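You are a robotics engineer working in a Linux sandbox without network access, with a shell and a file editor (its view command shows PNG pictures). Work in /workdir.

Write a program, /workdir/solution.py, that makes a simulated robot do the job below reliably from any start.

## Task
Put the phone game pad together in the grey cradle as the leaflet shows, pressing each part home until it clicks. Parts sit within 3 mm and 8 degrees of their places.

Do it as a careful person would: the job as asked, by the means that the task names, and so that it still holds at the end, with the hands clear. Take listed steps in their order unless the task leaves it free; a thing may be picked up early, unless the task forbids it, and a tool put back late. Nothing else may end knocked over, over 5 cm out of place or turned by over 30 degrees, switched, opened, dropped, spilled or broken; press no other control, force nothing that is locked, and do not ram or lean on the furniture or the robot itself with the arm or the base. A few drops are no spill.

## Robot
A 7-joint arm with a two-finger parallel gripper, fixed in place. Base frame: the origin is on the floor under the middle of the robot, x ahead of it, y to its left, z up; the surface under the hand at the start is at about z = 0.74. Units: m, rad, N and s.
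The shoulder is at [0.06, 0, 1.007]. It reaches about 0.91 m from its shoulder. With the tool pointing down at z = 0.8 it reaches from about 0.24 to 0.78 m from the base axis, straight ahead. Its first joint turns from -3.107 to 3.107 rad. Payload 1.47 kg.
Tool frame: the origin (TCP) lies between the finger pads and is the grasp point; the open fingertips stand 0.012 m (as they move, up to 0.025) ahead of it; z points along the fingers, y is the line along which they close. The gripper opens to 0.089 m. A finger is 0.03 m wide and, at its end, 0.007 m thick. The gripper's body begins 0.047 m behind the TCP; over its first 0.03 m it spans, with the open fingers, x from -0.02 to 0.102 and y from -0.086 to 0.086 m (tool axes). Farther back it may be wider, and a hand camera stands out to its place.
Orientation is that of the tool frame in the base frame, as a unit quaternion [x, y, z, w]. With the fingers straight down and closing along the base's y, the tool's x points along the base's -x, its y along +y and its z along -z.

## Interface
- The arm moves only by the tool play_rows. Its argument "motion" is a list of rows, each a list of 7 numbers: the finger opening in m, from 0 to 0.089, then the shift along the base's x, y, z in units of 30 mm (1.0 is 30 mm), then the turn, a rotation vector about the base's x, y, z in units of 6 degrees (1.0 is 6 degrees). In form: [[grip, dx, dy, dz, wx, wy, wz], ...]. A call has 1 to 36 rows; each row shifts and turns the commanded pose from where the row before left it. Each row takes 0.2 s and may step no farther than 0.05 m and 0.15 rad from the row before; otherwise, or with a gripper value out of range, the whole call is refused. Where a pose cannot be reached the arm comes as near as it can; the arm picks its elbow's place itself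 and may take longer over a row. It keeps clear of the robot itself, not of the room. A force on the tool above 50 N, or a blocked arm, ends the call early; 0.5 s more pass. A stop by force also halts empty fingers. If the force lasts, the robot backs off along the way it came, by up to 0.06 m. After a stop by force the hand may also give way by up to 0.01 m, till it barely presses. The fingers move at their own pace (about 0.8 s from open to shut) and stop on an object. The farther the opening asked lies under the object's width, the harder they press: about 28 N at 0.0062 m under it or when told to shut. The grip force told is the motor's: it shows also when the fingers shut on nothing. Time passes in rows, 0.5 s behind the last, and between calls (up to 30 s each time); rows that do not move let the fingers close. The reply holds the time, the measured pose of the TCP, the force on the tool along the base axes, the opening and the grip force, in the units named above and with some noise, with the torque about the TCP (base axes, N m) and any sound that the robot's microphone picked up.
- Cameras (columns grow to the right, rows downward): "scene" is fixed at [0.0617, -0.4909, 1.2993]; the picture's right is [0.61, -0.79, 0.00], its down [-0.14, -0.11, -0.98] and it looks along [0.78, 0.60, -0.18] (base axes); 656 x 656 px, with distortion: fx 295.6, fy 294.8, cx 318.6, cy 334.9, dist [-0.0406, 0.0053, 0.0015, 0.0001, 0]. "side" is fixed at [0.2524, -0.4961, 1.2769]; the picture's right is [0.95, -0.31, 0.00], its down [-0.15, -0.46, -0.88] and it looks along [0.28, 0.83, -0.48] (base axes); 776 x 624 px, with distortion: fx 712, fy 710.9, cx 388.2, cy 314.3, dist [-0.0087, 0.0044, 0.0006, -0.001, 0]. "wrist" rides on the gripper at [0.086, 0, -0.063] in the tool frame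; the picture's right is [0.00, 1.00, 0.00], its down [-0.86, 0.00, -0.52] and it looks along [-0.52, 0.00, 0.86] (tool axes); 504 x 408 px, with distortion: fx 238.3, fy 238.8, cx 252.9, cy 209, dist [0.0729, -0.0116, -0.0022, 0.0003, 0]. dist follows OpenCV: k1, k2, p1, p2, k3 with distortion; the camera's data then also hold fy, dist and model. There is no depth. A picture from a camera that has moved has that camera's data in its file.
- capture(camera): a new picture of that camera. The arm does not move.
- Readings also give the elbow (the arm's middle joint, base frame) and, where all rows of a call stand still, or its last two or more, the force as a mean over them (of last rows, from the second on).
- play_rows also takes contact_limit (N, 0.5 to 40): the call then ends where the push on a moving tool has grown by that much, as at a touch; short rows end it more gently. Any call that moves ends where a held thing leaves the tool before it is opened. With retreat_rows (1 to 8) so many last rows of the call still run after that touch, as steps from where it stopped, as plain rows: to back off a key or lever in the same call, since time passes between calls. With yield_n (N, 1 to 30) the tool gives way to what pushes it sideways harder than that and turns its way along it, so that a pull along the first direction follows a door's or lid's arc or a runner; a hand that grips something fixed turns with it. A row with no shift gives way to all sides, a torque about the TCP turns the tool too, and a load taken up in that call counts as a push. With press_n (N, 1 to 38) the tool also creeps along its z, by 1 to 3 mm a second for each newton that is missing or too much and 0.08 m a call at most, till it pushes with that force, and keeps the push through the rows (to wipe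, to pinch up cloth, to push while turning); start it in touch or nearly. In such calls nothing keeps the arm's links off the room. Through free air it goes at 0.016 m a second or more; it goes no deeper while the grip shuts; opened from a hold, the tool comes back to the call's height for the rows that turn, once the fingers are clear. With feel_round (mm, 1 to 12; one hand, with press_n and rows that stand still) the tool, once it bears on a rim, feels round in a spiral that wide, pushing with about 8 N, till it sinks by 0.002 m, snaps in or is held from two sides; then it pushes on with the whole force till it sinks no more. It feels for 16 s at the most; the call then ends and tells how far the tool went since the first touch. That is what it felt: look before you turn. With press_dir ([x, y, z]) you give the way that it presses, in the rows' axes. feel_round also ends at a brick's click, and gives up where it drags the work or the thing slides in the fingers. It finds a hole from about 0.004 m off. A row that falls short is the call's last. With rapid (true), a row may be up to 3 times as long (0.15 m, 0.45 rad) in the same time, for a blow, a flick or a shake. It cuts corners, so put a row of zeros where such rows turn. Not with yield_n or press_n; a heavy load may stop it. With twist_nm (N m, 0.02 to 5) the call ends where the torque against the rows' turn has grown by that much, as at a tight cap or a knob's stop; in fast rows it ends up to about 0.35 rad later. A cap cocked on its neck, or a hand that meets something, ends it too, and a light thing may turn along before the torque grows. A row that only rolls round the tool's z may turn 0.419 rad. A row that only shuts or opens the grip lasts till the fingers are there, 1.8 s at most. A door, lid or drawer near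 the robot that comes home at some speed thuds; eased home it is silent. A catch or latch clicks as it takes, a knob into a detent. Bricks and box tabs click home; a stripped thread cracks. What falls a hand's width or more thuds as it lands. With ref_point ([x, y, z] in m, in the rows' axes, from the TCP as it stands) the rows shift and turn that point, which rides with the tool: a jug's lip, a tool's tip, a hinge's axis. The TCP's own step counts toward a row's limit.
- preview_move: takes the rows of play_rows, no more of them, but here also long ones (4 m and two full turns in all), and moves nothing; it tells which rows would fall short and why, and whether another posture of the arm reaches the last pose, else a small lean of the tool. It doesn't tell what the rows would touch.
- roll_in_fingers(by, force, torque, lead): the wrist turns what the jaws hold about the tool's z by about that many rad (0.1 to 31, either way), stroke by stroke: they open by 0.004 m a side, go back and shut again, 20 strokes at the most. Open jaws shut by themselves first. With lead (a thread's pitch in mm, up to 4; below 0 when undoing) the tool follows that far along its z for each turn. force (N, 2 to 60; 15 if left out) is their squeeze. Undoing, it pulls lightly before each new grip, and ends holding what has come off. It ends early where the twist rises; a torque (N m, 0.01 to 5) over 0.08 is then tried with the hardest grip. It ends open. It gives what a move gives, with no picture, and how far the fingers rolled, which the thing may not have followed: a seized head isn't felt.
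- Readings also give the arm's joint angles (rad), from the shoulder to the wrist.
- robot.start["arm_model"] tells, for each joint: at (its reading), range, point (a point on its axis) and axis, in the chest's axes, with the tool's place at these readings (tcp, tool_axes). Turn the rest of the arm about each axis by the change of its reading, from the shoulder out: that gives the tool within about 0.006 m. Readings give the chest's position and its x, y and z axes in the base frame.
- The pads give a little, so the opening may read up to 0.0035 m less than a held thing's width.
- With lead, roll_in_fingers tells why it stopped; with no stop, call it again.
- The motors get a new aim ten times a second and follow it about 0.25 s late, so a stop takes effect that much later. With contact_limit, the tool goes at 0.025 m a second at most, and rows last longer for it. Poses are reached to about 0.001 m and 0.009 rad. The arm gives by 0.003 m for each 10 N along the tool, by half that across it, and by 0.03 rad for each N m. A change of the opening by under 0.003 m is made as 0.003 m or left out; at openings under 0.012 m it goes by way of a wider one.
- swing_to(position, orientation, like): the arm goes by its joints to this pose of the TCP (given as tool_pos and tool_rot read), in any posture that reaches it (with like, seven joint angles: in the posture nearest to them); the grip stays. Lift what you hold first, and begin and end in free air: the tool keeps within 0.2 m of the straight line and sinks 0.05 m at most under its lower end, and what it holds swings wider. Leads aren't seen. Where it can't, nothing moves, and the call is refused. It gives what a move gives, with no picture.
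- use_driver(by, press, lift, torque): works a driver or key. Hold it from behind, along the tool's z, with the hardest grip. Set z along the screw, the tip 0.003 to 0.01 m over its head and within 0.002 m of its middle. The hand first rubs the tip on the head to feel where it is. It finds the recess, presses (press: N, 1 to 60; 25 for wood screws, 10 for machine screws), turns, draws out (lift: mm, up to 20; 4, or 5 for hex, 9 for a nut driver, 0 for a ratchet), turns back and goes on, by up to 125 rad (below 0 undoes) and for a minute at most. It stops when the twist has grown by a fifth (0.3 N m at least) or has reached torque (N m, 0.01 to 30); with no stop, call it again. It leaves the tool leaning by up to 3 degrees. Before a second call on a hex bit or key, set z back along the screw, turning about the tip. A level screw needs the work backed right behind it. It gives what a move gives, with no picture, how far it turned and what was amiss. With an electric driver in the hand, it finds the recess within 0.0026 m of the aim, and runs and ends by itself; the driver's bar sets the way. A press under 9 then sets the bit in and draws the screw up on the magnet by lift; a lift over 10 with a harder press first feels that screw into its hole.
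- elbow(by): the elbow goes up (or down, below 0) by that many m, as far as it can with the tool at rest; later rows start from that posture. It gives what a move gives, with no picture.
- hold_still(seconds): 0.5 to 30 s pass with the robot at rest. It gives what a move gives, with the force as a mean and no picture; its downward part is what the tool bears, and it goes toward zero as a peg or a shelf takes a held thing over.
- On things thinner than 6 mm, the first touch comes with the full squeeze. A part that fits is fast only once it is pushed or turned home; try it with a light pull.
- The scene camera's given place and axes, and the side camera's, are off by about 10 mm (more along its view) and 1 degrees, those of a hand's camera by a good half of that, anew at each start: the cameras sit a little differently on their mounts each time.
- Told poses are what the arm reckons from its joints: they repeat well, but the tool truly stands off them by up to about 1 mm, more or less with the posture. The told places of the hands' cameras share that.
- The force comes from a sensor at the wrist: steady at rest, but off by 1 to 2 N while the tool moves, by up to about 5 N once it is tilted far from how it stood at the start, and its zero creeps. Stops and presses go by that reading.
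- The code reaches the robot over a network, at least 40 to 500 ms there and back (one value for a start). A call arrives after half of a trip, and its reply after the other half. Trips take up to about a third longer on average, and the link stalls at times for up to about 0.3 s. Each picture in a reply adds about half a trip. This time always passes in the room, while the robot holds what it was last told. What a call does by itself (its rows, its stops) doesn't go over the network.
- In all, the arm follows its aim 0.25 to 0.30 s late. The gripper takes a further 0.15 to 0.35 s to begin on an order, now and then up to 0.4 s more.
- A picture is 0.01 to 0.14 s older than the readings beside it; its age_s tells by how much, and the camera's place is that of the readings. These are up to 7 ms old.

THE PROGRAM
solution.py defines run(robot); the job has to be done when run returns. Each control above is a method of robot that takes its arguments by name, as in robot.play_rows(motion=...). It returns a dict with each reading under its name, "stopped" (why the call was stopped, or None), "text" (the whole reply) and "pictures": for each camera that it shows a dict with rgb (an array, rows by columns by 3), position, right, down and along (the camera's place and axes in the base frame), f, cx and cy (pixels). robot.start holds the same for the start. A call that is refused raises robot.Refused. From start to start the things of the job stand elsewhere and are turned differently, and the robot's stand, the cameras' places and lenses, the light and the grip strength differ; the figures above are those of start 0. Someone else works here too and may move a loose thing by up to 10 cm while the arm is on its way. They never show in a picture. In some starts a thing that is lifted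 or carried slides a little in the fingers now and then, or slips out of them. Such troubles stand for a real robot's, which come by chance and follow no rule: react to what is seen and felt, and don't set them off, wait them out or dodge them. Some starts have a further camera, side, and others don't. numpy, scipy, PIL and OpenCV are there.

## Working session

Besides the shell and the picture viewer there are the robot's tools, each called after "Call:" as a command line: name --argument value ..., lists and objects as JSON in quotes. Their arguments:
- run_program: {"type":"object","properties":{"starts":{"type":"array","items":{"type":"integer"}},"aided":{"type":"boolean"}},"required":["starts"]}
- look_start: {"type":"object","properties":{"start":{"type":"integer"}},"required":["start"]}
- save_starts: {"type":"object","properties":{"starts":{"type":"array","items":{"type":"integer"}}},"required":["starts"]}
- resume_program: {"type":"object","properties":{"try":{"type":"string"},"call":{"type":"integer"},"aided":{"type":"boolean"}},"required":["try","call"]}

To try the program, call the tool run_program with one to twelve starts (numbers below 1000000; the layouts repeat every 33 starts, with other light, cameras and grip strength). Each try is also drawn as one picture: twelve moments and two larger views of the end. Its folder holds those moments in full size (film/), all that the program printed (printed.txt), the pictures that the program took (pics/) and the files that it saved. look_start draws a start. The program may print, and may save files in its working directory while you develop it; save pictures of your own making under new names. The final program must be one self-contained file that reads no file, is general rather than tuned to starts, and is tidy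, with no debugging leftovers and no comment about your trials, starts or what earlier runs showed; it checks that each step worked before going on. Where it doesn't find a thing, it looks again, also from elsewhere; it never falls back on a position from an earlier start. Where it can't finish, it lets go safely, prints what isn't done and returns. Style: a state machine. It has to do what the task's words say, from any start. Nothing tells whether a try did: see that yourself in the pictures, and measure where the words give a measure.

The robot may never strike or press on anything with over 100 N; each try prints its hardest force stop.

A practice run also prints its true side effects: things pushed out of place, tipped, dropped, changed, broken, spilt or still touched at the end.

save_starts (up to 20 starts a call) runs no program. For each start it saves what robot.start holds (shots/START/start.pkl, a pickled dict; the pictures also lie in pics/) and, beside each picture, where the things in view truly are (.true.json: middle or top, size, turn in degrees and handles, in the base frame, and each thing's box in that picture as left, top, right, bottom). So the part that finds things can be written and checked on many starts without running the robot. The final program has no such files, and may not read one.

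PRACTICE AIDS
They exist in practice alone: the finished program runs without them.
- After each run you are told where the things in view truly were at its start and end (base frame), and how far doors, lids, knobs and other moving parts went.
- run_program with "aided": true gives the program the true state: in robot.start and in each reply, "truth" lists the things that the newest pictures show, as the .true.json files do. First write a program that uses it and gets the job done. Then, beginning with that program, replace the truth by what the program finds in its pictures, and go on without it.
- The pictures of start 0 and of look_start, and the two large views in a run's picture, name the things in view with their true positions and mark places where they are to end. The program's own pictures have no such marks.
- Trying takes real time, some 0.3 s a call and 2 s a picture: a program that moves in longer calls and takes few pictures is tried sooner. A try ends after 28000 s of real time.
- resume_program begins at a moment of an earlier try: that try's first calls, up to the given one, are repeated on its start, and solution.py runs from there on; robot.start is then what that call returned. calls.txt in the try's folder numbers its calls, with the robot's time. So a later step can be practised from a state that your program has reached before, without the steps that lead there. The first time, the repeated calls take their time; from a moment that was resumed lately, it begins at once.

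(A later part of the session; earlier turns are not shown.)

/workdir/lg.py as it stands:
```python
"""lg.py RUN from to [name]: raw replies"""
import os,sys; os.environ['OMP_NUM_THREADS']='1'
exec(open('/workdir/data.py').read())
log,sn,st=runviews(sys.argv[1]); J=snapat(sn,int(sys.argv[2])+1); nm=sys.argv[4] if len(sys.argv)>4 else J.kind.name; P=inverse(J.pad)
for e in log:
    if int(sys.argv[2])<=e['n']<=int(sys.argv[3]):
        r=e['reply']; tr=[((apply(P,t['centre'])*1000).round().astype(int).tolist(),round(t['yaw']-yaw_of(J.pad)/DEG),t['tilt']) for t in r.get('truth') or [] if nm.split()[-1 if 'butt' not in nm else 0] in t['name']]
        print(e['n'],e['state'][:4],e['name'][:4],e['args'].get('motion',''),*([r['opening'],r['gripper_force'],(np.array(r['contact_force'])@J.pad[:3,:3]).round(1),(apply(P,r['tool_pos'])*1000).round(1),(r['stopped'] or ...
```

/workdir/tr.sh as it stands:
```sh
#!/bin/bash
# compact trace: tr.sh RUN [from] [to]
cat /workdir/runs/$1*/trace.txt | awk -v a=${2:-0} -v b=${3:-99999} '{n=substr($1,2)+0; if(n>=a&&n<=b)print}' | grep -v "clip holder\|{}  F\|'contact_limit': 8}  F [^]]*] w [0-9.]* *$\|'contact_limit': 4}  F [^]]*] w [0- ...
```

View /workdir/runs/028_start294/film.png

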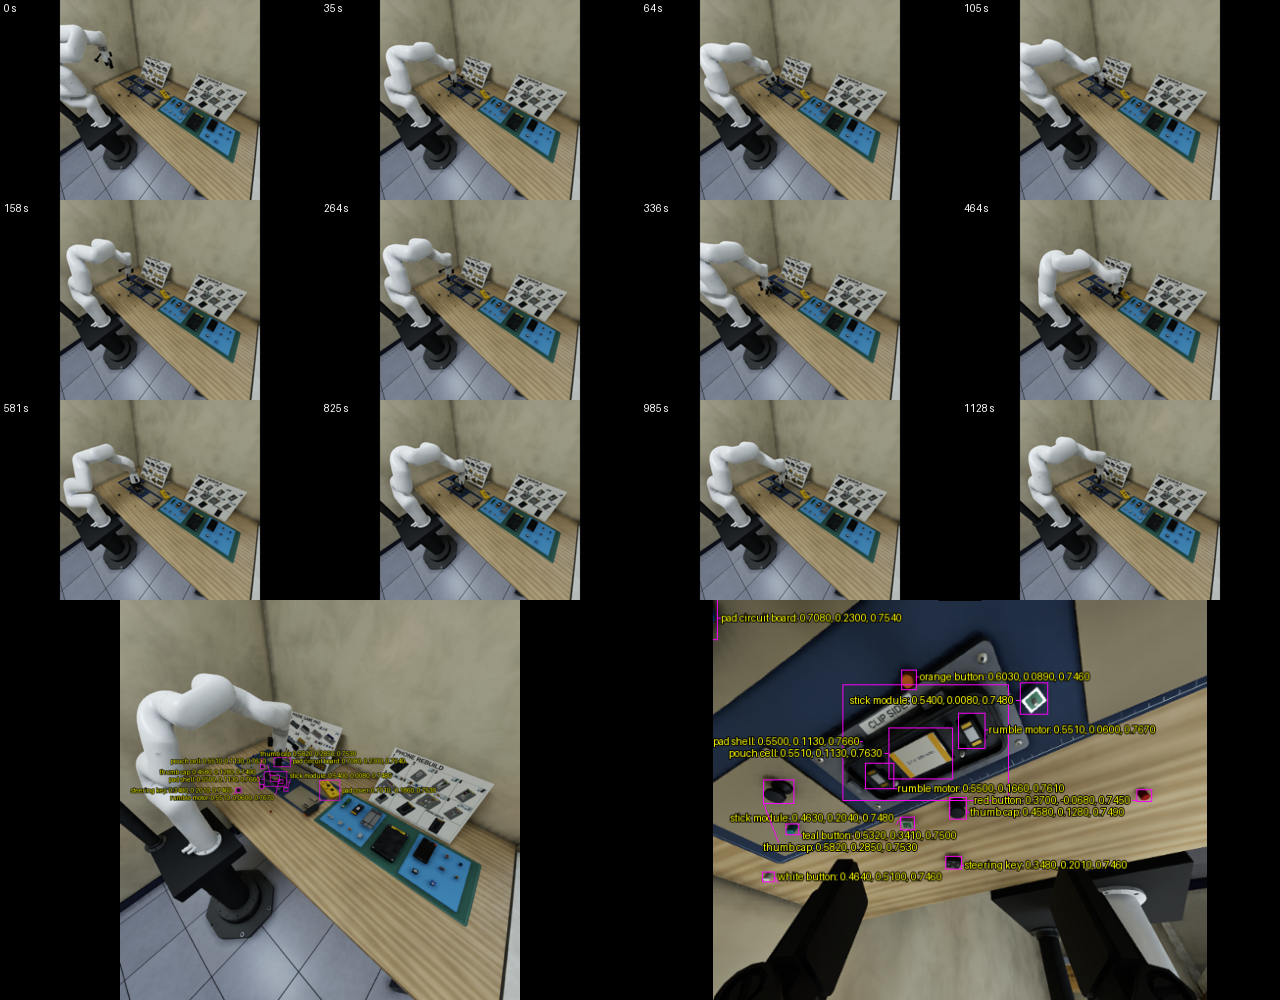

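```bash
cd /workdir && python lg.py 028_start294 218 290 shell | cut -c1-190 > /tmp/a.txt; python lg.py 028_start294 218 290 cell | sed 's/.*\(\[(.*\)/\1/' > /tmp/b.txt; paste /tmp/a.txt /tmp/b.txt | cut -c1-220
```

```text
218 pick play 1 0.058 0.1 [-0.3  0.7  0.8] [21.8  0.2 63. ]   [([0, 0, 22], 0, 0)]	[([21, 3, 28], 204, 23)]
219 pick play 4 0.058 0.0 [-0.4  0.1  0.6] [21.9  0.7 50.9]   [([0, 0, 22], 0, 0)]	[([21, 3, 28], 204, 23)]
220 pick play 1 0.0232 27.9 [ 2.6  0.8 13.5] [22.8  4.6 59.8]   [([-1, 0, 22], 0, 0)]	[([12, 2, 31], 209, 31)]
221 pick play 1 0.0584 0.0 [-0.3  0.2  0.5] [22.8  4.7 59.8]   [([0, 0, 22], 0, 0)]	[([10, 0, 22], 203, 0)]
222 pick play 1 0.0584 0.1 [-0.3  0.1  0.3] [22.2 -0.1 86.1]   [([0, 0, 22], 0, 0)]	[([10, 0, 22], 203, 0)]
223 loca play 4 0.0888 0.1 [-0.1  0.1  0.3] [ 45.4 -39.3 105. ]   [([0, 0, 22], 0, 0)]	[([10, 0, 22], 203, 0)]
224 loca capt  [([0, 0, 22], 0, 0)]	[([10, 0, 22], 203, 0)]
225 loca play 8 0.0888 0.0 [-0.1  0.1  0.5] [ 35.3 -19.5  98.7]   [([0, 0, 22], 0, 0)]	[([10, 0, 22], 203, 0)]
226 loca play 8 0.0888 0.0 [-0.1  0.   0.5] [22.8  3.5 92.3]   [([0, 0, 22], 0, 0)]	[([10, 0, 22], 203, 0)]
227 loca capt  [([0, 0, 22], 0, 0)]	[([10, 0, 22], 203, 0)]
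228 loca play 5 0.0888 0.1 [-0.3  0.4  0.4] [-31.9 -25.5  97.7]   [([0, 0, 22], 0, 0)]	[([10, 0, 22], 203, 0)]
229 loca capt  [([0, 0, 22], 0, 0)]	[([10, 0, 22], 203, 0)]
230 loca play 8 0.0888 0.0 [-0.4  0.   0.6] [-12.9 -12.2  91.7]   [([0, 0, 22], 0, 0)]	[([10, 0, 22], 203, 0)]
231 loca play 8 0.0888 0.0 [-0.5  0.2  0.3] [ 8.1  2.  85.4]   [([0, 0, 22], 0, 0)]	[([10, 0, 22], 203, 0)]
232 loca capt  [([0, 0, 22], 0, 0)]	[([10, 0, 22], 203, 0)]
233 pick play 11 0.084 0.1 [-0.2  0.3 -0. ] [ 9.6  1.1 82.3]   [([0, 0, 22], 0, 0)]	[([10, 0, 22], 203, 0)]
234 pick play 10 0.084 0.1 [-0.1  0.2  0.5] [10.5  0.6 80.3]   [([0, 0, 22], 0, 0)]	[([10, 0, 22], 203, 0)]
235 pick elbo  0.084 0.0 [0.  0.2 0.4] [10.1  0.5 79.3]   [([0, 0, 22], 0, 0)]	[([10, 0, 22], 203, 0)]
236 pick play 2 0.084 0.0 [-0.   0.   0.4] [11.1 -0.6 80.6]   [([0, 0, 22], 0, 0)]	[([10, 0, 22], 203, 0)]
237 pick capt  [([0, 0, 22], 0, 0)]	[([10, 0, 22], 203, 0)]
238 pick play 1 0.0588 0.0 [-0.   0.   0.4] [11.  -0.6 80.5]   [([0, 0, 22], 0, 0)]	[([10, 0, 22], 203, 0)]
239 pick play 1 0.0588 0.0 [-0.2  0.3  0.7] [11.4 -1.1 61.9]   [([0, 0, 22], 0, 0)]	[([10, 0, 22], 203, 0)]
240 pick play 5 0.0588 0.0 [-0.2  0.2  0.5] [11.5 -0.8 49.9]   [([0, 0, 22], 0, 0)]	[([10, 0, 22], 203, 0)]
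241 pick play 1 0.0524 27.5 [-0.1 -0.2  3.5] [11.6  0.2 50.5]   [([0, 0, 22], 0, 0)]	[([10, -1, 22], 203, 0)]
242 carr play 3 0.0524 27.9 [-0.1  0.1 -0.5] [ 2.3  0.1 75.4]   [([-10, 0, 47], -1, 0)]	[([0, 0, 47], 202, 0)]
243 carr play 2 0.0524 27.1 [-0.1  0.3 -0.4] [ 2.1 -0.1 68.2]   [([-10, 0, 39], -1, 0)]	[([0, -1, 39], 202, 0)]
244 carr capt  [([-10, 0, 39], -1, 0)]	[([0, -1, 39], 202, 0)]
245 seat play 3 0.0524 27.3 [-0.1  0.3 -0.6] [ 1.5 -0.8 66.3]   [([-10, 4, 37], -23, 0)]	[([0, -1, 37], 180, 0)]
246 seat play 13 0.0524 28.0 [-0.3  0.   0.6] [ 1.5 -0.1 58.6] stopped in row 6: the force on the tool changed by  [([-10, 4, 30], -23, 0)]	[([0, 0, 30], 180, 0)]
247 seat play 5 0.0524 27.6 [-0.1 -0.8  3.1] [ 1.4  0.1 58.6]   [([-10, 5, 30], -23, 0)]	[([0, 0, 30], 180, 0)]
248 seat play 5 0.0524 27.4 [-1.4  1.7  7. ] [ 2.6  0.6 58.4]   [([-8, 5, 30], -24, 0)]	[([1, 1, 30], 179, 0)]
249 seat play 5 0.0524 27.7 [-0.7  0.7  4.6] [ 3.1 -0.4 58.5]   [([-8, 4, 30], -23, 0)]	[([1, 0, 30], 180, 0)]
250 seat play 7 0.0524 27.7 [-0.3  0.1  0.8] [ 4.2 -1.6 58.4]   [([-7, 3, 30], -23, 0)]	[([2, -1, 30], 180, 0)]
251 seat play 1 0.0524 27.5 [ 0.   0.1 -0.6] [ 3.7 -1.5 80.3]   [([-7, 3, 51], -23, 0)]	[([2, -1, 51], 180, 0)]
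252 carr play 3 0.0524 27.7 [-0.3  0.1 -0.6] [ 1.8 -0.7 69.6]   [([-9, 4, 41], -22, 0)]	[([0, -1, 41], 180, 0)]
253 carr capt  [([-9, 4, 41], -22, 0)]	[([0, -1, 41], 180, 0)]
254 seat play 1 0.0524 27.4 [-0.2  0.1 -0.5] [ 1.8 -0.6 65.5]   [([-9, 4, 37], -22, 1)]	[([0, -1, 37], 180, 1)]
255 seat play 12 0.0524 28.1 [-0.3  0.1  0.7] [ 1.5  0.5 58.6] stopped in row 6: the force on the tool changed by  [([-9, 5, 30], -22, 0)]	[([0, 0, 30], 181, 0)]
256 seat play 5 0.0524 27.5 [ 0.6 -0.3  4.6] [ 1.   0.4 58.5]   [([-10, 5, 30], -22, 0)]	[([-1, 0, 30], 180, 0)]
257 seat play 5 0.0524 27.4 [0.1 1.6 6.9] [ 3.   0.3 58.4]   [([-8, 5, 30], -23, 0)]	[([1, 0, 30], 179, 0)]
258 seat play 5 0.0524 27.6 [-0.6  0.3  4.3] [ 3.3 -0.7 58.6]   [([-8, 4, 30], -22, 0)]	[([1, -1, 30], 180, 0)]
259 seat play 7 0.0524 27.8 [-0.6 -0.1  0.7] [ 3.6 -1.8 58.5]   [([-7, 3, 30], -22, 0)]	[([2, -2, 30], 180, 0)]
260 seat play 1 0.0524 27.4 [-0.1 -0.  -1.1] [ 4.  -2.2 79.7]   [([-7, 2, 51], -22, 0)]	[([2, -2, 51], 180, 0)]
261 carr play 6 0.0524 27.3 [-0.3  0.3 -0.3] [11.4  0.2 75.5]   [([0, 0, 47], 0, 0)]	[([10, 0, 47], 203, 0)]
262 carr play 2 0.0524 28.6 [-0.2  0.2 -0.7] [11.5  0.5 72.2]   [([0, 0, 44], 0, 0)]	[([10, 0, 44], 202, 0)]
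263 carr capt  [([0, 0, 44], 0, 0)]	[([10, 0, 44], 202, 0)]
264 set_ play 10 0.0524 27.7 [-0.1  0.1 -0.7] [11.4  0.4 56. ] stopped in row 7: the force on the tool changed by  [([-1, 0, 28], 0, 2)]	[([10, 0, 27], 202, 2)]
265 set_ play 1 0.0612 0.0 [-0.1  0.1  0.3] [11.4  0.5 56.1]   [([0, 0, 22], 0, 0)]	[([10, 0, 22], 203, 0)]
266 set_ play 1 0.0612 0.2 [-0.   0.   0.3] [11.9 -0.1 92. ]   [([0, 0, 22], 0, 0)]	[([10, 0, 22], 203, 0)]
267 loca play 6 0.0888 0.0 [0.  0.2 0.3] [-38.2  -0.3 103.8]   [([0, 0, 22], 0, 0)]	[([10, 0, 22], 203, 0)]
268 loca capt  [([0, 0, 22], 0, 0)]	[([10, 0, 22], 203, 0)]
269 loca play 8 0.0888 0.0 [-0.3 -0.1  0.3] [-16.5   1.4  97.6]   [([0, 0, 22], 0, 0)]	[([10, 0, 22], 203, 0)]
270 loca play 8 0.0888 0.0 [-0.3  0.  -0.1] [ 9.5  2.5 90.7]   [([0, 0, 22], 0, 0)]	[([10, 0, 22], 203, 0)]
271 loca capt  [([0, 0, 22], 0, 0)]	[([10, 0, 22], 203, 0)]
272 pick play 9 0.084 0.0 [-0.2  0.2  0.5] [ 9.2  1.2 85.4]   [([0, 0, 22], 0, 0)]	[([10, 0, 22], 203, 0)]
273 pick play 9 0.084 0.0 [-0.2  0.2  0.4] [ 9.9 -0.5 79.4]   [([0, 0, 22], 0, 0)]	[([10, 0, 22], 203, 0)]
274 pick capt  [([0, 0, 22], 0, 0)]	[([10, 0, 22], 203, 0)]
275 pick play 1 0.0588 0.0 [-0.1  0.1  0.4] [ 9.9 -0.5 79.3]   [([0, 0, 22], 0, 0)]	[([10, 0, 22], 203, 0)]
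276 pick play 1 0.0588 0.0 [-0.3  0.1  0.6] [ 9.3 -0.6 61. ]   [([0, 0, 22], 0, 0)]	[([10, 0, 22], 203, 0)]
277 pick play 4 0.0588 0.3 [-0.3  0.2  0.5] [ 9.7 -0.5 48.8]   [([0, 0, 22], 0, 0)]	[([10, 0, 22], 203, 0)]
278 pick play 1 0.0528 27.1 [-0.4  0.   3. ] [ 9.9 -0.1 49.7]   [([0, 0, 22], 0, 0)]	[([10, 0, 22], 203, 0)]
279 carr play 11 0.0528 26.4 [-0.1  0.6  0.4] [ 7.  -0.2 79.2]   [([2, -6, 51], -51, 24)]	[([7, -4, 50], 141, 25)]
280 carr play 11 0.0524 25.4 [-0.2  0.2 -0.5] [ 3.1 -0.3 78.1]   [([6, -6, 51], 237, 21)]	[([6, -6, 48], 57, 21)]
281 carr play 10 0.0524 25.1 [ 0.   0.3 -0.3] [ 1.4 -0.4 74.5]   [([12, -1, 48], 179, 11)]	[([12, 0, 46], 0, 11)]
282 carr play 2 0.0524 25.7 [ 0.   0.2 -0.4] [ 1.1 -0.1 66.8]   [([12, 0, 41], 179, 11)]	[([12, 0, 38], 0, 11)]
283 carr capt  [([11, 0, 41], 179, 11)]	[([12, 0, 38], 0, 11)]
284 seat play 1 0.0524 25.6 [ 0.   0.3 -0.7] [-2.5 -0.4 65.4]   [([8, -1, 39], 179, 11)]	[([8, 0, 37], -1, 11)]
285 seat play 12 0.0524 25.2 [ 0.   0.1 -0.6] [-2.7 -0.2 65. ] stopped in row 2: the force on the tool changed by  [([8, 0, 39], 179, 10)]	[([8, 0, 36], -1, 10)]
286 seat play 5 0.0524 25.0 [-0.3  0.  -0.6] [-2.4 -0.6 59.6]   [([8, -1, 33], 179, 7)]	[([8, 0, 30], -1, 7)]
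287 seat play 5 0.0272 8.7 [-0.3 12.7  4.1] [-3.2  8.9 61.9] stopped in row 5: the held thing left the tool; th  [([8, -2, 29], 180, 8)]	[([8, -1, 26], 0, 8)]
288 surv play 12 0.0883 0.1 [-0.2 -0.1  0.3] [298.7 178.3 154.4]   [([8, 1, 26], 180, 3)]	[([8, 1, 23], 0, 3)]
289 surv play 2 0.0883 0.0 [-0.2  0.2  0.4] [297.3 185.2 157.2]   [([8, 1, 26], 180, 3)]	[([8, 1, 23], 0, 3)]
290 surv capt  [([8, 1, 26], 180, 3)]	[([8, 1, 23], 0, 3)]
```

```bash
cd /workdir && cat src/b_parts.py
```

```text
# ---------------------------------------------------------------- the parts and their seats
# The pad frame lies on the bench under the middle of the cradle: x runs along the cradle
# and y toward its CLIP SIDE. Each model stands on z = 0 the way it sits in the pad.

def mirrored(x, y):
    return [(x, y), (-x, y)]


def corners(x, y):
    return mirrored(x, y) + mirrored(x, -y)


STICK_PLACES = mirrored(21, -9)
SOCKET = 20.7  # the outer width of the frames on the board that take the stick modules
BUTTON_PLACES = {"orange": (46, 14), "teal": (66, 14), "white": (42, -8), "purple": (62, -8)}

UPRIGHT, UPSIDE_DOWN = np.eye(4), turn(x=np.pi)
ON_FRONT, ON_BACK, ON_END = turn(x=np.pi / 2), turn(x=-np.pi / 2), turn(y=np.pi / 2)


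class Kind:
    """A kind of part. The fingers take it by its first block.

    turns: how many ways round it fits (0: any way); rests: how it can lie on the bench;
    floors: the heights in mm of what it may lie on (bench, card, riser); drop: how many mm above
    its seat it may be let go; release: by how many mm the fingers may open there.
    """

    def __init__(self, name, turns, *blocks, spacing=1.2, rests=(UPRIGHT,), floors=(0, 4), drop=0, release=3):
        self.name, self.turns, self.rests = name, turns, rests
        self.drop, self.release = drop * MM, release * MM
        self.solid = Solid(*blocks, spacing=spacing)
        self.floors = np.array(floors) * MM

    def resting(self, rest, place, yaw):
        """Its pose when it lies on a point with its middle above it."""
        under = np.r_[apply(rest, self.solid.centre)[:2], apply(rest, self.solid.hull)[:, 2].min()]
        return shift(*place) @ turn(z=yaw) @ shift(*-under) @ rest

    @property
    def flip(self):
        """The motion in its own frame that swaps its top and its bottom."""
        return about_middle(self.solid, UPRIGHT, UPSIDE_DOWN)

    def yaws(self, rest, step):
        """The yaws at which a resting pose looks different."""
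        period = 2 * np.pi if abs(rest[2, 2]) < 0.99 else 2 * np.pi / self.turns if self.turns else step
        return np.arange(0, period - 1e-6, step)


def button(colour, width, height, bevel=0.8):
    paint = "pale" if colour == "white" else colour
    return Kind(colour + " button", 0,
                Block(width, (bevel, height - bevel), paint),
                Block(width - 2 * bevel, (0, bevel), paint, top=width),
                Block(width, (height - bevel, height), paint, top=width - 2 * bevel),
                spacing=1.0, rests=(UPRIGHT, ON_FRONT))


CRADLE = Kind(
    "cradle", 1,
    Block((196, 96), (0, 11.8), "grey", corner=6),
    Block((56.2, 11.4), (11.8, 11.95), "white", at=(0, 41.05)),
    *[Block(6.4, (11.8, 12.6), "white", at=at) for at in corners(89.5, 39)],
    *[Block((20, 8), (11.8, 18.2), "grey", at=at) for at in corners(44, 33.5)],
    *[Block((20, 8), (18.2, 20), "grey", at=at, top=(20, 6.2), skew=(0, np.copysign(0.9, at[1])))
      for at in corners(44, 33.5)],
    *[Block((8, 16), (11.8, 18.2), "grey", at=at) for at in mirrored(81.5, 0)],
    *[Block((8, 16), (18.2, 20), "grey", at=at, top=(6.2, 16), skew=(np.copysign(0.9, at[0]), 0))
      for at in mirrored(81.5, 0)],
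    spacing=3)
HOLDER = Kind(
    "clip holder", 2,
    Block((42, 19.2), (0, 13), "any", corner=2),
    Block((30.4, 7.4), (13, 13.05), "black"),
    floors=(4,))
LEAFLET = Kind(
    "leaflet", 1,
    *[Block((108, 102), (-2, 0), "any", at=(x, y)) for x in (-162, -54, 54, 162) for y in (51, 153, 255)],
    spacing=20)
BUMP = Kind("bump", 2, Block((44, 18), (-30, 0.5), "any"), spacing=20)  # stands for what a finger has met
SHELL = Kind(
    "shell", 1,
    Block((154, 58), (0, 11.5), "black", corner=12.5),
    Block((150, 53.5), (11.5, 13), "black", corner=10.5),
    Block((147, 50), (4.5, 13), "black", corner=8.5, cut=True),
    Block((50.8, 32.6), (2, 4.5), "black", cut=True),
    *[Block((14.8, 24.6), (2, 4.5), "black", at=at, cut=True) for at in mirrored(53, 0)],
    *[Block(7, (4.5, 14.3), "black", at=at) for at in mirrored(38, 11) + mirrored(38, -13)],
    *[Block(4, (14.3, 17.5), "white", at=at) for at in mirrored(38, 11)],
    *[Block(4, (17.5, 20), "white", at=at, top=1.5) for at in mirrored(38, 11)],
    spacing=2)
MOTOR = Kind(
    "motor", 2,
    Block((13.8, 23.8), (0, 10.6), "black", corner=1.5),
    Block((9, 12), (10.6, 10.7), "white"),
    *[Block((9, 3.3), (10.6, 10.7), "yellow", at=(0, y)) for y in (-9, 9)],
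    rests=(UPRIGHT, ON_END, ON_FRONT, UPSIDE_DOWN))
CELL = Kind(
    "cell", 2,
    Block((50, 32), (0, 6.8), "pale"),
    *[Block((6.4, 32), (6.8, 6.9), "yellow", at=at) for at in mirrored(21.8, 0)],
    spacing=2, floors=(0, 4, 12), drop=1.5, release=1.6)
BOARD = Kind(
    "board", 1,
    Block((128, 42), (0, 1.5), "blue", corner=8),
    Block((10, 10), (1.5, 1.8), "black", at=(0, 12)),
    *[Block((SOCKET, SOCKET), (1.5, 4.5), "white", at=at) for at in STICK_PLACES],
    *[Block((15.7, 15.7), (1.5, 4.5), "white", at=at, cut=True) for at in STICK_PLACES],
    *[Block(6.2, (1.5, 1.6), "yellow", at=at)
      for at in ((-54, 4), (46, 13), (56, 11), (42, -8), (58, -8), (0, 2))],
    spacing=2, floors=(0, 4, 12), drop=4.5)
STICK = Kind(
    "stick module", 4,
    Block((14.8, 14.8), (0, 10), "pale"),
    Block((11, 11), (10, 10.1), "green"),
    Block(4, (10, 16), "pale"),
    rests=(UPRIGHT, ON_FRONT))
COVER = Kind(
    "cover", 1,
    Block((154, 58), (0, 17.5), "yellow", corner=12.4),
    *[Block(22.6, (0, 17.5), "yellow", at=at, cut=True) for at in STICK_PLACES],
    *[Block(10.4, (13, 17.5), "yellow", at=at, cut=True) for at in BUTTON_PLACES.values()],
    Block(9.4, (13, 17.5), "yellow", at=(0, 7), cut=True),
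    Block((12.4, 12.4), (13, 17.5), "yellow", at=(-53.3, 1.8), cut=True),
    Block((22.6, 7), (13, 17.5), "yellow", at=(0, 21), cut=True),
    spacing=2)
KEY = Kind(
    "steering key", 4,
    Block((23.8, 23.8), (5.6, 12.7), "black", corner=5),
    Block((11, 11), (0, 5.6), "black"),
    *[Block(4.5, (12.7, 12.8), "grey", at=at) for at in ((8, 0), (-8, 0), (0, 8), (0, -8))],
    rests=(UPRIGHT, turn(x=40 * DEG), UPSIDE_DOWN))
CAP = Kind(
    "thumb cap", 0,
    Block(18.8, (14, 18), "black"),
    Block(10, (11.5, 14), "black", top=18.8),
    Block(10, (9, 11.5), "black"),
    Block(19.9, (2, 9), "black", top=10),
    Block(19.9, (0, 2), "black"),
    rests=(UPRIGHT, ON_FRONT, UPSIDE_DOWN))
CLIP = Kind(
    "phone clip", 1,
    Block((29.8, 5.8), (5.2, 88), "black"),
    Block((22, 5.4), (0, 5.2), "black"),
    *[Block((28.6, 11.5), z, "orange", at=(0, -8.65)) for z in ((13.9, 18.3), (83.6, 88))],
    spacing=2, rests=(ON_FRONT, ON_BACK, ON_END, inverse(ON_END)))
RED_BUTTON = button("red", 8.8, 11.1)
BUTTONS = {paint: button(paint, 10, 11.9) for paint in BUTTON_PLACES}
TWO_ENDED = [RED_BUTTON, *BUTTONS.values()]  # they look alike either way up, but click only one way

Step = namedtuple("Step", "kind seat")


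def step(part, x, y, z):
    return Step(part, shift(x * MM, y * MM, z * MM))


STEPS = [
    step(SHELL, 0, 0, 12),
    step(MOTOR, -53, 0, 14), step(MOTOR, 53, 0, 14), step(CELL, 0, 0, 14),
    step(BOARD, 0, 0, 26.3),
    step(STICK, -21, -9, 27.8), step(STICK, 21, -9, 27.8),
    step(COVER, 0, 0, 24),
    step(RED_BUTTON, 0, 7, 37), step(KEY, -53.6, 2, 37),
    *[step(BUTTONS[paint], *at, 37) for paint, at in BUTTON_PLACES.items()],
    step(CAP, -21, -9, 39), step(CAP, 21, -9, 39),
    step(CLIP, 0, 21, 37),
]

WIDEST = 0.089


def fingertip(opening):
    """How far the fingertips stand ahead of the TCP; the linkage advances them as they close."""
    return np.sqrt(0.055 ** 2 - (opening / 2 - 0.009) ** 2) - 0.03004


def fingers(opening):
    """The two fingers in the tool frame."""
    tip, half = fingertip(opening) / MM, opening / 2 / MM
    return Solid(*[Block((width, outer - inner), (tip - back, tip - front), "any",
                         at=(0, side * (half + (inner + outer) / 2)))
                   for side in (-1, 1)
                   for width, inner, outer, front, back in ((31, -0.3, 7.5, -0.4, 39),
                                                            (26, 7, 15, 8, 39),
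                                                            (38, 2, 50, 38, 75))],
                 spacing=50)
```

```bash
cd /workdir && grep -n "!!" runs/028_start286/trace.txt | cut -c1-120; W=520 ./tr.sh 028_start286 170 420 | grep -v "SURVEY\|RECOVER" | cut -c1-520
```

```text
55:[91 t230]   !! Setback('it is not where it was expected')
172:[217 t508]   !! Setback('the fingers did not close on it')
186:[238 t562]   !! Setback('the fingers did not close on it')
198:[255 t602]   !! Setback('the fingers met something')
217:[298 t695]   !! Setback('the arm fell short')
228:[311 t727]   !! Setback('the fingers met something')
241:[327 t762]   !! Setback('the fingers did not close on it')
258:[363 t846]   !! Setback('there is no way to take it')
271:[378 t888]   !! Setback('the fingers did not close on it')
386:[510 t1199]   !! Setback('stopped in row 5: the held thing left the tool; the commanded pose is now the measured one
 | refine [267.9 41.2 12. ] y-176.3 t0.0 1.53 | at [267.9 41.2 12. ] y-176.3 t0.0 plan home w32/40 l0>-0 [17.5 0. 2.6] cpu7
[172] PICK 3 cell | fit cell [-0.16 -0.02 -0. ] [-0. 0. 0.1] 0.94
[182] CARRY 3 cell | fit cell [0.43 -0.03 0. ] [0. -0. -0.1] 0.83 | fit cell [-0.09 -0.02 0.46] [0. -0. -0.3] 0.91 | fit cradle [0.09 0.05 0. ] [-0. 0. 0.1] 0.84 | fit shell [0.33 -0.4 0. ] [0. -0. -0.1] 0.36
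[185] SEAT 3 cell | c2 [-0.3 0.2 1.6] F [-0.4 -0.2 1.3] LIM  | p5 [-0.3 0.2 1.5] F [-0.4 0.6 3.8] | p2 [-0.2 0.1 1.6] F [-0.1 -0.5 1.1] 
[191] INSPECT 3 cell | examine [-0.5 -0.7 15.9] y179.8 t1.4 0.99
[195] PRESS 3 cell | c2 [-0.3 0.7 32.7] F [-0.4 -0.4 1.5] LIM  | p4} [-0.1 0.9 32.6] F [-0.9 -0.6 4.1] | p10 [0.2 1.8 32.3] F [-0.5 -1.3 8.9] | p16 [-0.1 1.4 31.2] F [-0.1 -1.3 14.5] snap | p2 [-0.1 -1.2 31.7] F [-0.4 0.3 1.6] 
[203] ADVANCE 3 cell
[203] LOCATE 4 board | refine [-185.3 146.2 12. ] y3.2 t0.0 1.47 | at [-185.3 146.2 12. ] y3.2 t0.0 plan home w42/82 l-25>-25 [-9.1 0. 1.5] cpu7
[208] PICK 4 board | fit board [-0.04 0. -0. ] [-0. 0. 0.] 0.81 | !! Setback('the fingers did not close on it')
[217] LOCATE 4 board | refine [-191.6 128.5 11.8] y-10.1 t13.7 1.2 | refine [-191.8 128.7 12. ] y-9.9 t14.3 1.45 | at [-191.8 128.7 12. ] y-9.9 t14.3 plan home w42/50 l-25>-22 [26.7 -0. 1.1] cpu15
[228] PICK 4 board | fit board [0.4 -0.16 0. ] [0. -0. -0.2] 0.89 | !! Setback('the fingers did not close on it')
[238] LOCATE 4 board | refine [-193.7 119.6 9.7] y-12.2 t11.8 1.1 | refine [-193.9 119.6 9.8] y-12.2 t12.7 1.48 | at [-193.9 119.6 9.8] y-12.2 t12.7 plan home w42/50 l25>22 [-0.2 -0. 0.8] cpu14
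[249] PICK 4 board | fit board [0.66 -0.06 0. ] [-0. 0. 0.1] 0.74 | c4 F [-0. 0.8 1.5] LIM  | !! Setback('the fingers met something')
[284] LOCATE 4 board | refine [-193.9 119.2 10.2] y-12.2 t9.7 0.96 | at [-193.9 119.2 10.2] y-12.2 t9.7 plan home w42/50 l-33>-30 [-35.1 0. 3.1] cpu7
[290] PICK 4 board | !! Setback('the arm fell short')
[298] LOCATE 4 board | refine [-193.6 119.5 9.5] y-12.2 t11.3 1.07 | at [-193.6 119.5 9.5] y-12.2 t11.3 plan home w42/50 l33>30 [-30.6 0. 2.7] cpu8
[303] PICK 4 board | fit board [-0.14 0.14 -0. ] [-0. 0. 0.2] 0.58 | c4 F [-0.1 1.3 1.4] LIM  | !! Setback('the fingers met something')
[311] LOCATE 4 board | refine [-193.5 119.4 9.4] y-12.1 t12.7 1.29 | at [-193.5 119.4 9.4] y-12.1 t12.7 plan home w42/50 l-45>-42 [-64.6 0. 5.4] cpu8
[316] PICK 4 board | fit board [-0.05 -0.33 0. ] [0. -0. -0.4] 0.79 | !! Setback('the fingers did not close on it')
[357] LOCATE 4 board | refine [-190.8 112.8 8.5] y3.8 t10.5 1.06 | !! Setback('there is no way to take it')
[363] LOCATE 4 board | refine [-190.9 112.7 9.5] y3.6 t12.6 1.21 | at [-190.9 112.7 9.5] y3.6 t12.6 plan home w42/70 l-25>-26 [-9.1 -0. 1.9] cpu9
[367] PICK 4 board | fit board [-0.26 -0.05 -0. ] [-0. 0. 0.1] 0.68 | !! Setback('the fingers did not close on it')
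[378] LOCATE 4 board | refine [-192.4 110.9 4. ] y2.0 t0.0 1.46
[384] DRAW_NEAR 4 board | c2 F [-0.3 0.8 0.2] LIM  | {'contact_limit': 15} F [-0.8 0.3 0.2] 
[390] LOCATE 4 board | refine [-184.9 107.2 4. ] y4.4 t0.0 1.45
[395] DRAW_NEAR 4 board | c2 F [-0.4 0.9 0.3] LIM  | {'contact_limit': 15} F [-0.2 0.8 -0. ] 
[401] LOCATE 4 board | refine [-179.8 104.3 4. ] y6.1 t0.0 1.47 | at [-179.8 104.3 4. ] y6.1 t0.0 plan home w21/29 l0>0 [21. -19. 2.4] cpu7
[406] PICK 4 board | fit board [0.01 0.22 -0. ] [0. -0. -0.1] 0.8 | p3} F [0.1 -2. 3.2] 
[414] CARRY 4 board | fit board [0. 0.2 -0. ] [0. -0. -0.2] 0.67 | fit board [0.04 -0.01 0.18] [-0.7 0. -0.3] 0.66 | fit cradle [0.13 -0.28 0. ] [-0. 0. 0.] 0.81 | fit shell [0.04 -0.87 0. ] [-0. 0. 0.2] 0.26
[417] SEAT 4 board | c2 [-0.1 0.9 2.1] F [-0.3 -0.4 1. ] LIM  | p5 [-0.2 1.3 1.8] F [0.2 -0.5 4.5] 
```

```bash
cd /workdir && W=520 ./tr.sh 028_start282 90 260 | grep -v "SURVEY\|RECOVER" | cut -c1-520
```

```text
 | fit motor [0.18 -0.24 0. ] [-0. 0. 0.3] 0.93
[97] CARRY 1 motor | fit motor [-0.31 0.27 -0. ] [0. -0. -2.1] 0.34 | fit motor [0.03 0.23 -0.4 ] [0. -0. -0.8] 0.32 | fit cradle [0.04 0.22 0. ] [-0. 0. 0.] 0.49 | fit shell [0.37 0.14 0. ] [-0. 0. 0.] 0.31
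[102] SEAT 1 motor | c2 [0.2 0.1 4.1] F [-0.1 0.1 0.3] LIM  | p5 [-0.1 0.8 4.1] F [0.2 -0.4 5. ] | p10feel2.5} [0.2 0.6 0.3] F [-3.1 -0.4 10.2] | p5 [0.3 0.7 0.3] F [-2. 1.9 3. ] | p10 [0.5 0.6 0. ] F [-0.6 -1.6 10.1] | p16 [0.7 -0.3 -0.7] F [0.2 -3.5 17.3] | p24 [0.7 -0.4 -0.7] F [-1.9 0. 21.7] | p2 [0.1 -4.3 -0.4] F [-0.4 0. 1.5] | !! Setback('it slipped out of the fingers')
[111] LOCATE 1 motor | examine [-54.5 -6.8 6.6] y-14.6 t16.9 0.37 | refine [-58.9 6. 16.7] y-128.5 t12.5 0.63 | examine [-60.8 4.3 18. ] y-127.0 t17.3 0.72 | examine [-60.4 4.7 17.6] y-127.5 t16.1 0.75 | refine [-57.7 3.7 14. ] y-126.9 t0.0 0.61 | examine [-60.4 4.7 17.6] y-127.6 t15.9 0.75 | at [-60.4 4.7 17.6] y-127.5 t16.1 plan home w24/51 l-33>-24 [13.7 -0. 11.2] cpu20
[121] PICK 1 motor | fit motor [0.11 -0.08 0. ] [-0. 0. 0.4] 0.73 | !! Setback('the fingers did not close on it')
[131] LOCATE 1 motor | examine [-58.8 5.7 17.5] y-124.0 t16.6 0.73 | refine [-58.9 5.6 17.7] y-124.0 t16.6 0.72 | examine [-58.8 5.7 17.5] y-124.0 t16.7 0.73 | at [-58.8 5.7 17.5] y-124.0 t16.6 plan home w24/51 l-25>-33 [-10. -0. 13.5] cpu12
[139] PICK 1 motor | fit motor [0.42 0.17 0. ] [-0. 0. 0.3] 0.78 | !! Setback('the fingers did not close on it')
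[148] LOCATE 1 motor | examine [-57.5 3.8 17.2] y-134.1 t14.9 0.8 | refine [-57.5 3.7 17.3] y-134.1 t14.7 0.78 | examine [-57.5 3.8 17.2] y-134.1 t14.9 0.8 | at [-57.5 3.8 17.2] y-134.1 t14.9 plan home w24/51 l-25>-16 [9.4 -0. 10.1] cpu11
[153] PICK 1 motor | fit motor [0.07 -0.02 0. ] [-0. 0. 0.2] 0.77 | !! Setback('the fingers did not close on it')
[165] LOCATE 1 motor | examine [-58.3 -3. 18. ] y-115.7 t9.1 0.82 | at [-58.3 -3. 18. ] y-115.7 t9.1 plan home w24/51 l-25>-20 [14.1 -0. 10.6] cpu5
[171] PICK 1 motor | fit motor [0.1 0.53 -0. ] [-0. 0. 0.3] 0.8 | !! Setback('the fingers did not close on it')
[181] LOCATE 1 motor | examine [-59. 0.2 17.7] y-117.6 t7.2 0.76 | refine [-57.8 0.1 18. ] y-119.7 t0.0 0.8 | examine [-58.9 0.2 17.7] y-117.7 t6.9 0.76 | at [-59. 0.2 17.7] y-117.6 t7.2 plan home w24/41 l-33>-30 [13. -0. 13.5] cpu11
[187] PICK 1 motor | fit motor [0.18 0.08 0. ] [0. -0. -0.2] 0.88
[196] CARRY 1 motor | fit motor [0.43 0.46 0. ] [0. -0. -0.7] 0.65 | fit motor [0.1 0.5 0.45] [0. -0. -0.5] 0.66 | fit cradle [-0.06 0.45 -0. ] [-0. 0. 0.1] 0.45 | fit shell [0.09 0. 0. ] [0. -0. -0.] 0.24
[200] SEAT 1 motor | c2 [0.4 0.5 1.2] F [-0.1 0.1 0.7] LIM  | p5 [0.4 0.1 0.8] F [0.4 -1. 5.3] | p10 [0.6 -0.3 0.5] F [0.6 -1.2 9.5] | p16 [1.1 -0. 0.6] F [-2.1 -0.9 12.3] | p24 [1.3 0.2 -2. ] F [-0.7 -2.2 22.7] | p2 [1.1 -1. -1.4] F [0.5 1.5 0.8] 
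[209] INSPECT 1 motor | examine [-53.7 -0.3 15.6] y-178.3 t1.7 0.86
[214] PRESS 1 motor | c2 [0.3 0.2 36.3] F [-0.2 0.2 0.9] LIM  | p4} [0.4 0.6 36.2] F [-0.5 0.1 4.5] | p10 [0.7 0.6 36. ] F [0.1 -1.1 10. ] | p16 [0.7 0. 35.2] F [-0.4 -2.5 17.6] snap | p2 [1. -2.3 35.5] F [-0.3 -0.1 1.7] 
[222] ADVANCE 1 motor
[222] LOCATE 2 motor | refine [221.8 -201.6 -0. ] y-150.9 t0.0 1.59 | at [221.8 -201.6 -0. ] y-150.9 t0.0 plan home w24/32 l25>25 [11.1 -0. 10.6] cpu9
[227] PICK 2 motor | fit motor [-0.65 -0.23 -0. ] [0. -0. -0.2] 0.97
[233] CARRY 2 motor | fit motor [0.01 -0.03 0. ] [-0. 0. 0.1] 0.76 | fit motor [-0.03 -0.03 0.03] [-0. -0. 0.1] 0.76 | fit cradle [-0.05 -0.01 -0. ] [0. -0. -0.1] 0.88 | fit shell [0.87 0.09 0. ] [-0. 0. 0.1] 0.42
[237] SEAT 2 motor | c2 [0.1 0.6 1.3] F [-0.3 0.4 1. ] LIM  | p5 [0.2 0.7 1.2] F [-0.5 0.5 4.2] | p10 [0.1 1. 1. ] F [-0. -1. 9.1] | p16 [-0.1 0.6 -0.5] F [-0.6 -1.4 13.1] snap | p2 [0.1 -0.4 -0.3] F [-0.6 3. 1.9] 
[245] ADVANCE 2 motor
[245] LOCATE 3 cell | refine [267.9 39.8 12. ] y-175.9 t0.0 1.71 | at [267.9 39.8 12. ] y-175.9 t0.0 plan home w32/40 l0>0 [0. 0. 2.6] cpu8
[250] PICK 3 cell | fit cell [0.14 0.22 0. ] [0. -0. -0.3] 0.93
[256] CARRY 3 cell | !! Setback('stopped in row 5: the held thing left the tool; the commanded pose is now the measured one')
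```

```bash
cd /workdir && python lg.py 028_start286 208 240 board | cut -c1-150;  python lg.py 028_start286 322 328 board | cut -c1-150; python lg.py 028_start286 372 379 board | cut -c1-150; echo; python lg.py 028_start282 100 112 motor | cut -c1-200
```

```text
208 loca capt  [([-185, 147, 14], 3, 0)]
209 pick play 9 0.0889 0.1 [-0.2 -0.1  0.5] [-188.9  139.6   77. ]   [([-185, 147, 14], 3, 0)]
210 pick play 8 0.0889 0.1 [-0.1  0.7  0.9] [-184.2  145.    64.8]   [([-185, 147, 14], 3, 0)]
211 pick capt  [([-185, 147, 14], 3, 0)]
212 pick play 1 0.0821 0.0 [-0.3  0.8  0.9] [-184.2  145.    64.8]   [([-185, 147, 14], 3, 0)]
213 pick play 1 0.0821 0.1 [-0.1  0.9  1.1] [-184.4  145.4   46.5]   [([-185, 147, 14], 3, 0)]
214 pick play 4 0.0821 0.1 [-0.1  0.8  1.1] [-184.6  145.3   34.4]   [([-185, 147, 14], 3, 0)]
215 pick play 1 0.0 22.1 [ 1.7 -1.   7.6] [-182.7  146.7   40.7]   [([-191, 129, 14], -11, 0)]
216 pick play 1 0.0498 0.0 [0.1 1.1 1. ] [-182.8  146.9   39.9]   [([-192, 128, 14], -10, 14)]
217 pick play 1 0.0498 0.1 [-0.1  0.8  1.1] [-184.7  144.6   69. ]   [([-192, 128, 14], -10, 14)]
218 loca play 4 0.0889 0.0 [-0.2  0.2  0.8] [-164.3  133.7   87. ]   [([-192, 128, 14], -10, 14)]
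219 loca capt  [([-192, 128, 14], -10, 14)]
220 loca play 8 0.0889 0.0 [-0.4 -0.   0.7] [-177.5  134.1   88.9]   [([-192, 128, 14], -10, 14)]
221 loca play 8 0.0889 0.0 [-0.3 -0.4  0.4] [-192.3  132.8   90.7]   [([-192, 128, 14], -10, 14)]
222 loca capt  [([-192, 128, 14], -10, 14)]
223 loca play 5 0.0889 0.1 [-0.3 -0.3  0.5] [-186.5  146.   115.9]   [([-192, 128, 14], -10, 14)]
224 loca capt  [([-192, 128, 14], -10, 14)]
225 loca play 15 0.0889 0.0 [-0.3 -0.1  0.5] [-183.5  137.3  107.5]   [([-192, 128, 14], -10, 14)]
226 loca play 15 0.0889 0.1 [-0.4  0.1  0.7] [-180.8  128.9   99.5]   [([-192, 128, 14], -10, 14)]
227 loca play 14 0.0889 0.0 [-0.1  0.5  0.9] [-178.1  120.    91.2]   [([-192, 128, 14], -10, 14)]
228 loca capt  [([-192, 128, 14], -10, 14)]
229 pick play 11 0.0749 0.0 [-0.4  0.6  0.9] [-169.6  120.3   82.3]   [([-192, 128, 14], -10, 14)]
230 pick play 10 0.0749 0.2 [-0.4  0.5  1.2] [-163.7  120.7   71.6]   [([-192, 128, 14], -10, 14)]
231 pick play 10 0.0749 0.0 [-0.   0.7  0.9] [-156.   121.2   62.6]   [([-192, 128, 14], -10, 14)]
232 pick capt  [([-192, 128, 14], -10, 14)]
233 pick play 1 0.0502 0.0 [-0.1  1.   1.2] [-156.1  121.2   62.7]   [([-192, 128, 14], -10, 14)]
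234 pick play 1 0.0502 0.0 [-0.1  1.3  0.9] [-155.6  121.2   45.4]   [([-192, 128, 14], -10, 14)]
235 pick play 5 0.0498 0.0 [-0.2  0.1  2.8] [-155.4  121.1   34.2]   [([-192, 128, 14], -10, 14)]
236 pick play 1 0.0144 28.0 [ 0.3  4.2 13.4] [-154.2  124.5   44.6]   [([-195, 119, 16], -10, 28)]
237 pick play 1 0.0502 0.0 [-0.3  0.8  1. ] [-154.2  123.6   49.3]   [([-194, 119, 12], -12, 13)]
238 pick play 1 0.0502 0.0 [-0.4  1.5  0.9] [-156.1  120.5   67.5]   [([-194, 119, 12], -12, 13)]
239 loca play 5 0.0889 0.0 [-0.5  0.4  1. ] [-167.   121.5   87.5]   [([-194, 119, 12], -12, 13)]
240 loca capt  [([-194, 119, 12], -12, 13)]
322 pick play 1 0.0502 0.0 [-0.4  2.   1.3] [-239.7  129.2   64.7]   [([-194, 119, 12], -12, 13)]
323 pick play 1 0.0502 0.1 [-0.3  2.1  0.8] [-240.5  129.2   47.4]   [([-194, 119, 12], -12, 13)]
324 pick play 5 0.0502 0.1 [-0.2  2.1  0.9] [-240.4  129.2   34.3]   [([-194, 119, 12], -12, 13)]
325 pick play 1 0.0 17.2 [-0.4  2.5  1.9] [-240.4  129.1   33.7] stopped in row 1: the held thing left the tool; th  [([-192, 112, 20], -2, 12)]
326 pick play 1 0.0498 0.0 [-0.2  2.1  1.1] [-240.3  129.    33.8]   [([-191, 113, 10], 4, 13)]
327 pick play 1 0.0498 0.0 [0.1 2.2 1.5] [-240.   129.6   70. ]   [([-191, 113, 10], 4, 13)]
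328 surv play 10 0.0889 0.0 [-0.4  1.4  0.6] [ 58.8  97.4 105.7]   [([-191, 113, 10], 4, 13)]
372 pick capt  [([-191, 113, 10], 4, 13)]
373 pick play 1 0.0707 0.1 [-0.2  0.8  0.5] [-189.7  112.    62.3]   [([-191, 113, 10], 4, 13)]
374 pick play 1 0.0707 0.0 [-0.2  0.9  1. ] [-190.3  111.6   44.9]   [([-191, 113, 10], 4, 13)]
375 pick play 5 0.0707 0.4 [-0.   0.4  3.1] [-190.2  112.2   34.1]   [([-191, 113, 10], 4, 13)]
376 pick play 1 0.0 21.5 [0.3 0.6 3.6] [-190.3  111.6   33.3]   [([-193, 105, 6], 3, 0)]
377 pick play 1 0.0505 0.0 [-1.5 -0.4  1.5] [-190.8  111.1   32. ]   [([-192, 110, 6], 2, 0)]
378 pick play 1 0.0502 0.1 [-0.   1.3  0.4] [-190.8  111.3   65.1]   [([-192, 110, 6], 2, 0)]
379 loca play 7 0.0889 0.1 [-0.5 -0.1 -0. ] [-151.7   90.5  107.3]   [([-192, 110, 6], 2, 0)]

100 carr elbo  0.0259 28.5 [-0.4 -0.1  0.1] [-51.9  -0.2  77.9]   [([-53, 0, 50], 212, 1), ([223, -202, 5], 29, 0)]
101 carr play 2 0.0259 27.5 [-0.2 -0.1  0.2] [-49.9  -0.6  69.6]   [([-52, -1, 41], 211, 1), ([223, -202, 5], 29, 0)]
102 carr capt  [([-52, -1, 41], 211, 1), ([223, -202, 5], 29, 0)]
103 seat play 1 0.0259 27.9 [-0.4 -0.1  0.2] [-52.5  -1.8  67.6]   [([-54, -1, 39], 206, 1), ([223, -202, 5], 29, 0)]
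104 seat play 13 0.0259 28.2 [-0.1  0.1  0.3] [-51.9  -1.6  51.6] stopped in row 10: the force on the tool changed b  [([-54, -1, 24], 206, 1), ([223, -202, 5], 29, 0)]
105 seat play 5 0.0259 28.1 [ 0.2 -0.4  5. ] [-52.2  -0.9  51.6]   [([-54, -1, 23], 206, 1), ([223, -202, 5], 29, 0)]
106 seat play 5 0.0241 27.7 [-3.1 -0.4 10.2] [-51.9  -1.1  47.8]   [([-56, -1, 22], 222, 16), ([223, -202, 5], 29, 0)]
107 seat play 5 0.0241 27.5 [-2.   1.9  3. ] [-51.8  -1.   47.8]   [([-56, -1, 22], 223, 16), ([223, -202, 5], 29, 0)]
108 seat play 5 0.0237 27.5 [-0.6 -1.6 10.1] [-51.6  -1.1  47.5]   [([-56, -1, 22], 224, 16), ([223, -202, 5], 29, 0)]
109 seat play 5 0.0141 27.9 [ 0.2 -3.5 17.3] [-51.4  -2.   46.8]   [([-58, -1, 24], 264, 7), ([223, -202, 5], 29, 0)]
110 seat play 5 0.0141 28.1 [-1.9  0.  21.7] [-51.4  -2.1  46.8]   [([-58, -1, 24], 263, 7), ([223, -202, 5], 29, 0)]
111 seat play 7 0.0141 28.1 [-0.4  0.   1.5] [-52.   -6.   47.1]   [([-59, -5, 24], 263, 7), ([223, -202, 5], 29, 0)]
112 loca play 6 0.0888 0.1 [-0.2  0.1  0.3] [-2.7 -1.1 88.4]   [([-58, 4, 23], 233, 17), ([223, -202, 5], 29, 0)]
```

```bash
cd /workdir && grep -h "plan home w42" runs/02[0-8]*/trace.txt | sed 's/.*at //' | awk '{print}' | grep -v "w42/50" | cut -c1-120; grep -l "plan home w42/[678]" runs/02[0-8]*/trace.txt
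```

```text
[-219.5  142.4   11.9] y6.0 t0.0 plan home w42/70 l-45>-45 [-10.6  -0.    5.8] cpu12
[-159.2  157.8   12.2] y2.8 t0.0 plan home w42/70 l-45>-45 [-10.6  -0.    5.8] cpu12
[-146.6  148.7   11.9] y3.6 t0.0 plan home w42/60 l-25>-25 [-9.1 -0.   1.5] cpu10
[-185.5  149.1   12.1] y3.1 t0.1 plan home w42/60 l-45>-45 [-10.6   0.    5.8] cpu12
[-185.9  148.9   11.8] y3.1 t0.0 plan home w42/82 l-57>-57 [45.6  0.   7.8] cpu13
[-159.8  157.    12. ] y2.8 t0.0 plan home w42/70 l-45>-45 [-10.6  -0.    5.8] cpu7
[-205.   160.3   12.1] y1.6 t0.0 plan home w42/60 l-45>-45 [25.2  0.   5.8] cpu8
[-205.2  159.4   12. ] y1.7 t0.0 plan home w42/60 l-45>-45 [25.2  0.   5.8] cpu9
[-220.5  141.    11.9] y6.0 t0.0 plan home w42/70 l-33>-33 [18.8  0.   3.4] cpu8
[-146.3  149.1   12. ] y3.6 t0.0 plan home w42/60 l-25>-25 [-9.1 -0.   1.5] cpu9
[-167.4  149.8   11.8] y-2.6 t0.0 plan home w42/82 l-57>-57 [-3.7  0.   7.8] cpu16
[-184.5  147.5   11.9] y3.2 t0.0 plan home w42/82 l-25>-25 [-9.1  0.   1.5] cpu9
[-186.1  141.6   11.9] y-10.2 t0.0 plan home w42/60 l-33>-33 [-8.1  0.   3.4] cpu9
[-146.7  149.2   12. ] y3.7 t0.0 plan home w42/60 l-25>-25 [-9.1  0.   1.5] cpu7
[-185.6  149.4   12. ] y3.1 t0.0 plan home w42/60 l-45>-45 [-10.6   0.    5.8] cpu6
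[-169.9  148.3   12. ] y-2.6 t0.0 plan home w42/70 l-62>-62 [19.8 -0.   8.4] cpu7
[-169.7  148.8   12. ] y-2.6 t0.0 plan home w42/82 l-57>-57 [-3.7  0.   7.8] cpu7
[-185.3  146.7   12. ] y3.2 t0.0 plan home w42/82 l-25>-25 [-9.1  0.   1.5] cpu6
[-186.2  140.8   12. ] y-7.3 t0.0 plan home w42/60 l-25>-25 [26.7 -0.   1.5] cpu6
[-204.2  161.3   12. ] y1.6 t0.1 plan home w42/60 l-45>-45 [25.2  0.   5.8] cpu8
[-219.8  141.9   12. ] y6.0 t0.0 plan home w42/70 l-45>-45 [-10.6   0.    5.8] cpu8
[-184.7  150.7   12. ] y3.0 t0.0 plan home w42/60 l-45>-45 [-10.6  -0.    5.8] cpu8
[-6.9 23.8 26. ] y-0.7 t12.4 plan home w42/60 l-25>-25 [9.1 0.  1.8] cpu13
[-158.6  158.7   12. ] y2.8 t0.0 plan home w42/70 l-45>-45 [-10.6   0.    5.8] cpu4
[-169.1  165.5   12. ] y2.1 t0.0 plan home w42/70 l-25>-25 [-0.2 -0.   1.5] cpu4
[ 0.6  0.4 28.7] y-0.3 t0.1 plan home w42/70 l-25>-25 [-0.2 -0.   1.5] cpu2
[-169.3  148.7   12. ] y-2.0 t0.0 plan home w42/82 l-57>-57 [-3.7 -0.   7.8] cpu18
[-185.3  146.2   12. ] y3.2 t0.0 plan home w42/82 l-25>-25 [-9.1  0.   1.5] cpu7
[-190.9  112.7    9.5] y3.6 t12.6 plan home w42/70 l-25>-26 [-9.1 -0.   1.9] cpu9
[-197.2  157.3   12. ] y1.6 t0.0 plan home w42/60 l-33>-33 [9.8 0.  3.4] cpu10
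runs/020_start70/trace.txt
runs/020_start72/trace.txt
runs/020_start73/trace.txt
runs/020_start75/trace.txt
runs/020_start87/trace.txt
runs/021_start105/trace.txt
runs/021_start99/trace.txt
runs/022_start132/trace.txt
runs/022_start136/trace.txt
runs/022_start139/trace.txt
runs/022_start153/trace.txt
runs/022_start154/trace.txt
runs/023_start172/trace.txt
runs/023_start174/trace.txt
runs/023_start186/trace.txt
runs/023_start187/trace.txt
runs/024_start198/trace.txt
runs/024_start202/trace.txt
runs/024_start207/trace.txt
runs/025_start236/trace.txt
runs/025_start237/trace.txt
runs/025_start244/trace.txt
runs/028_start285/trace.txt
runs/028_start286/trace.txt
runs/028_start292/trace.txt
```

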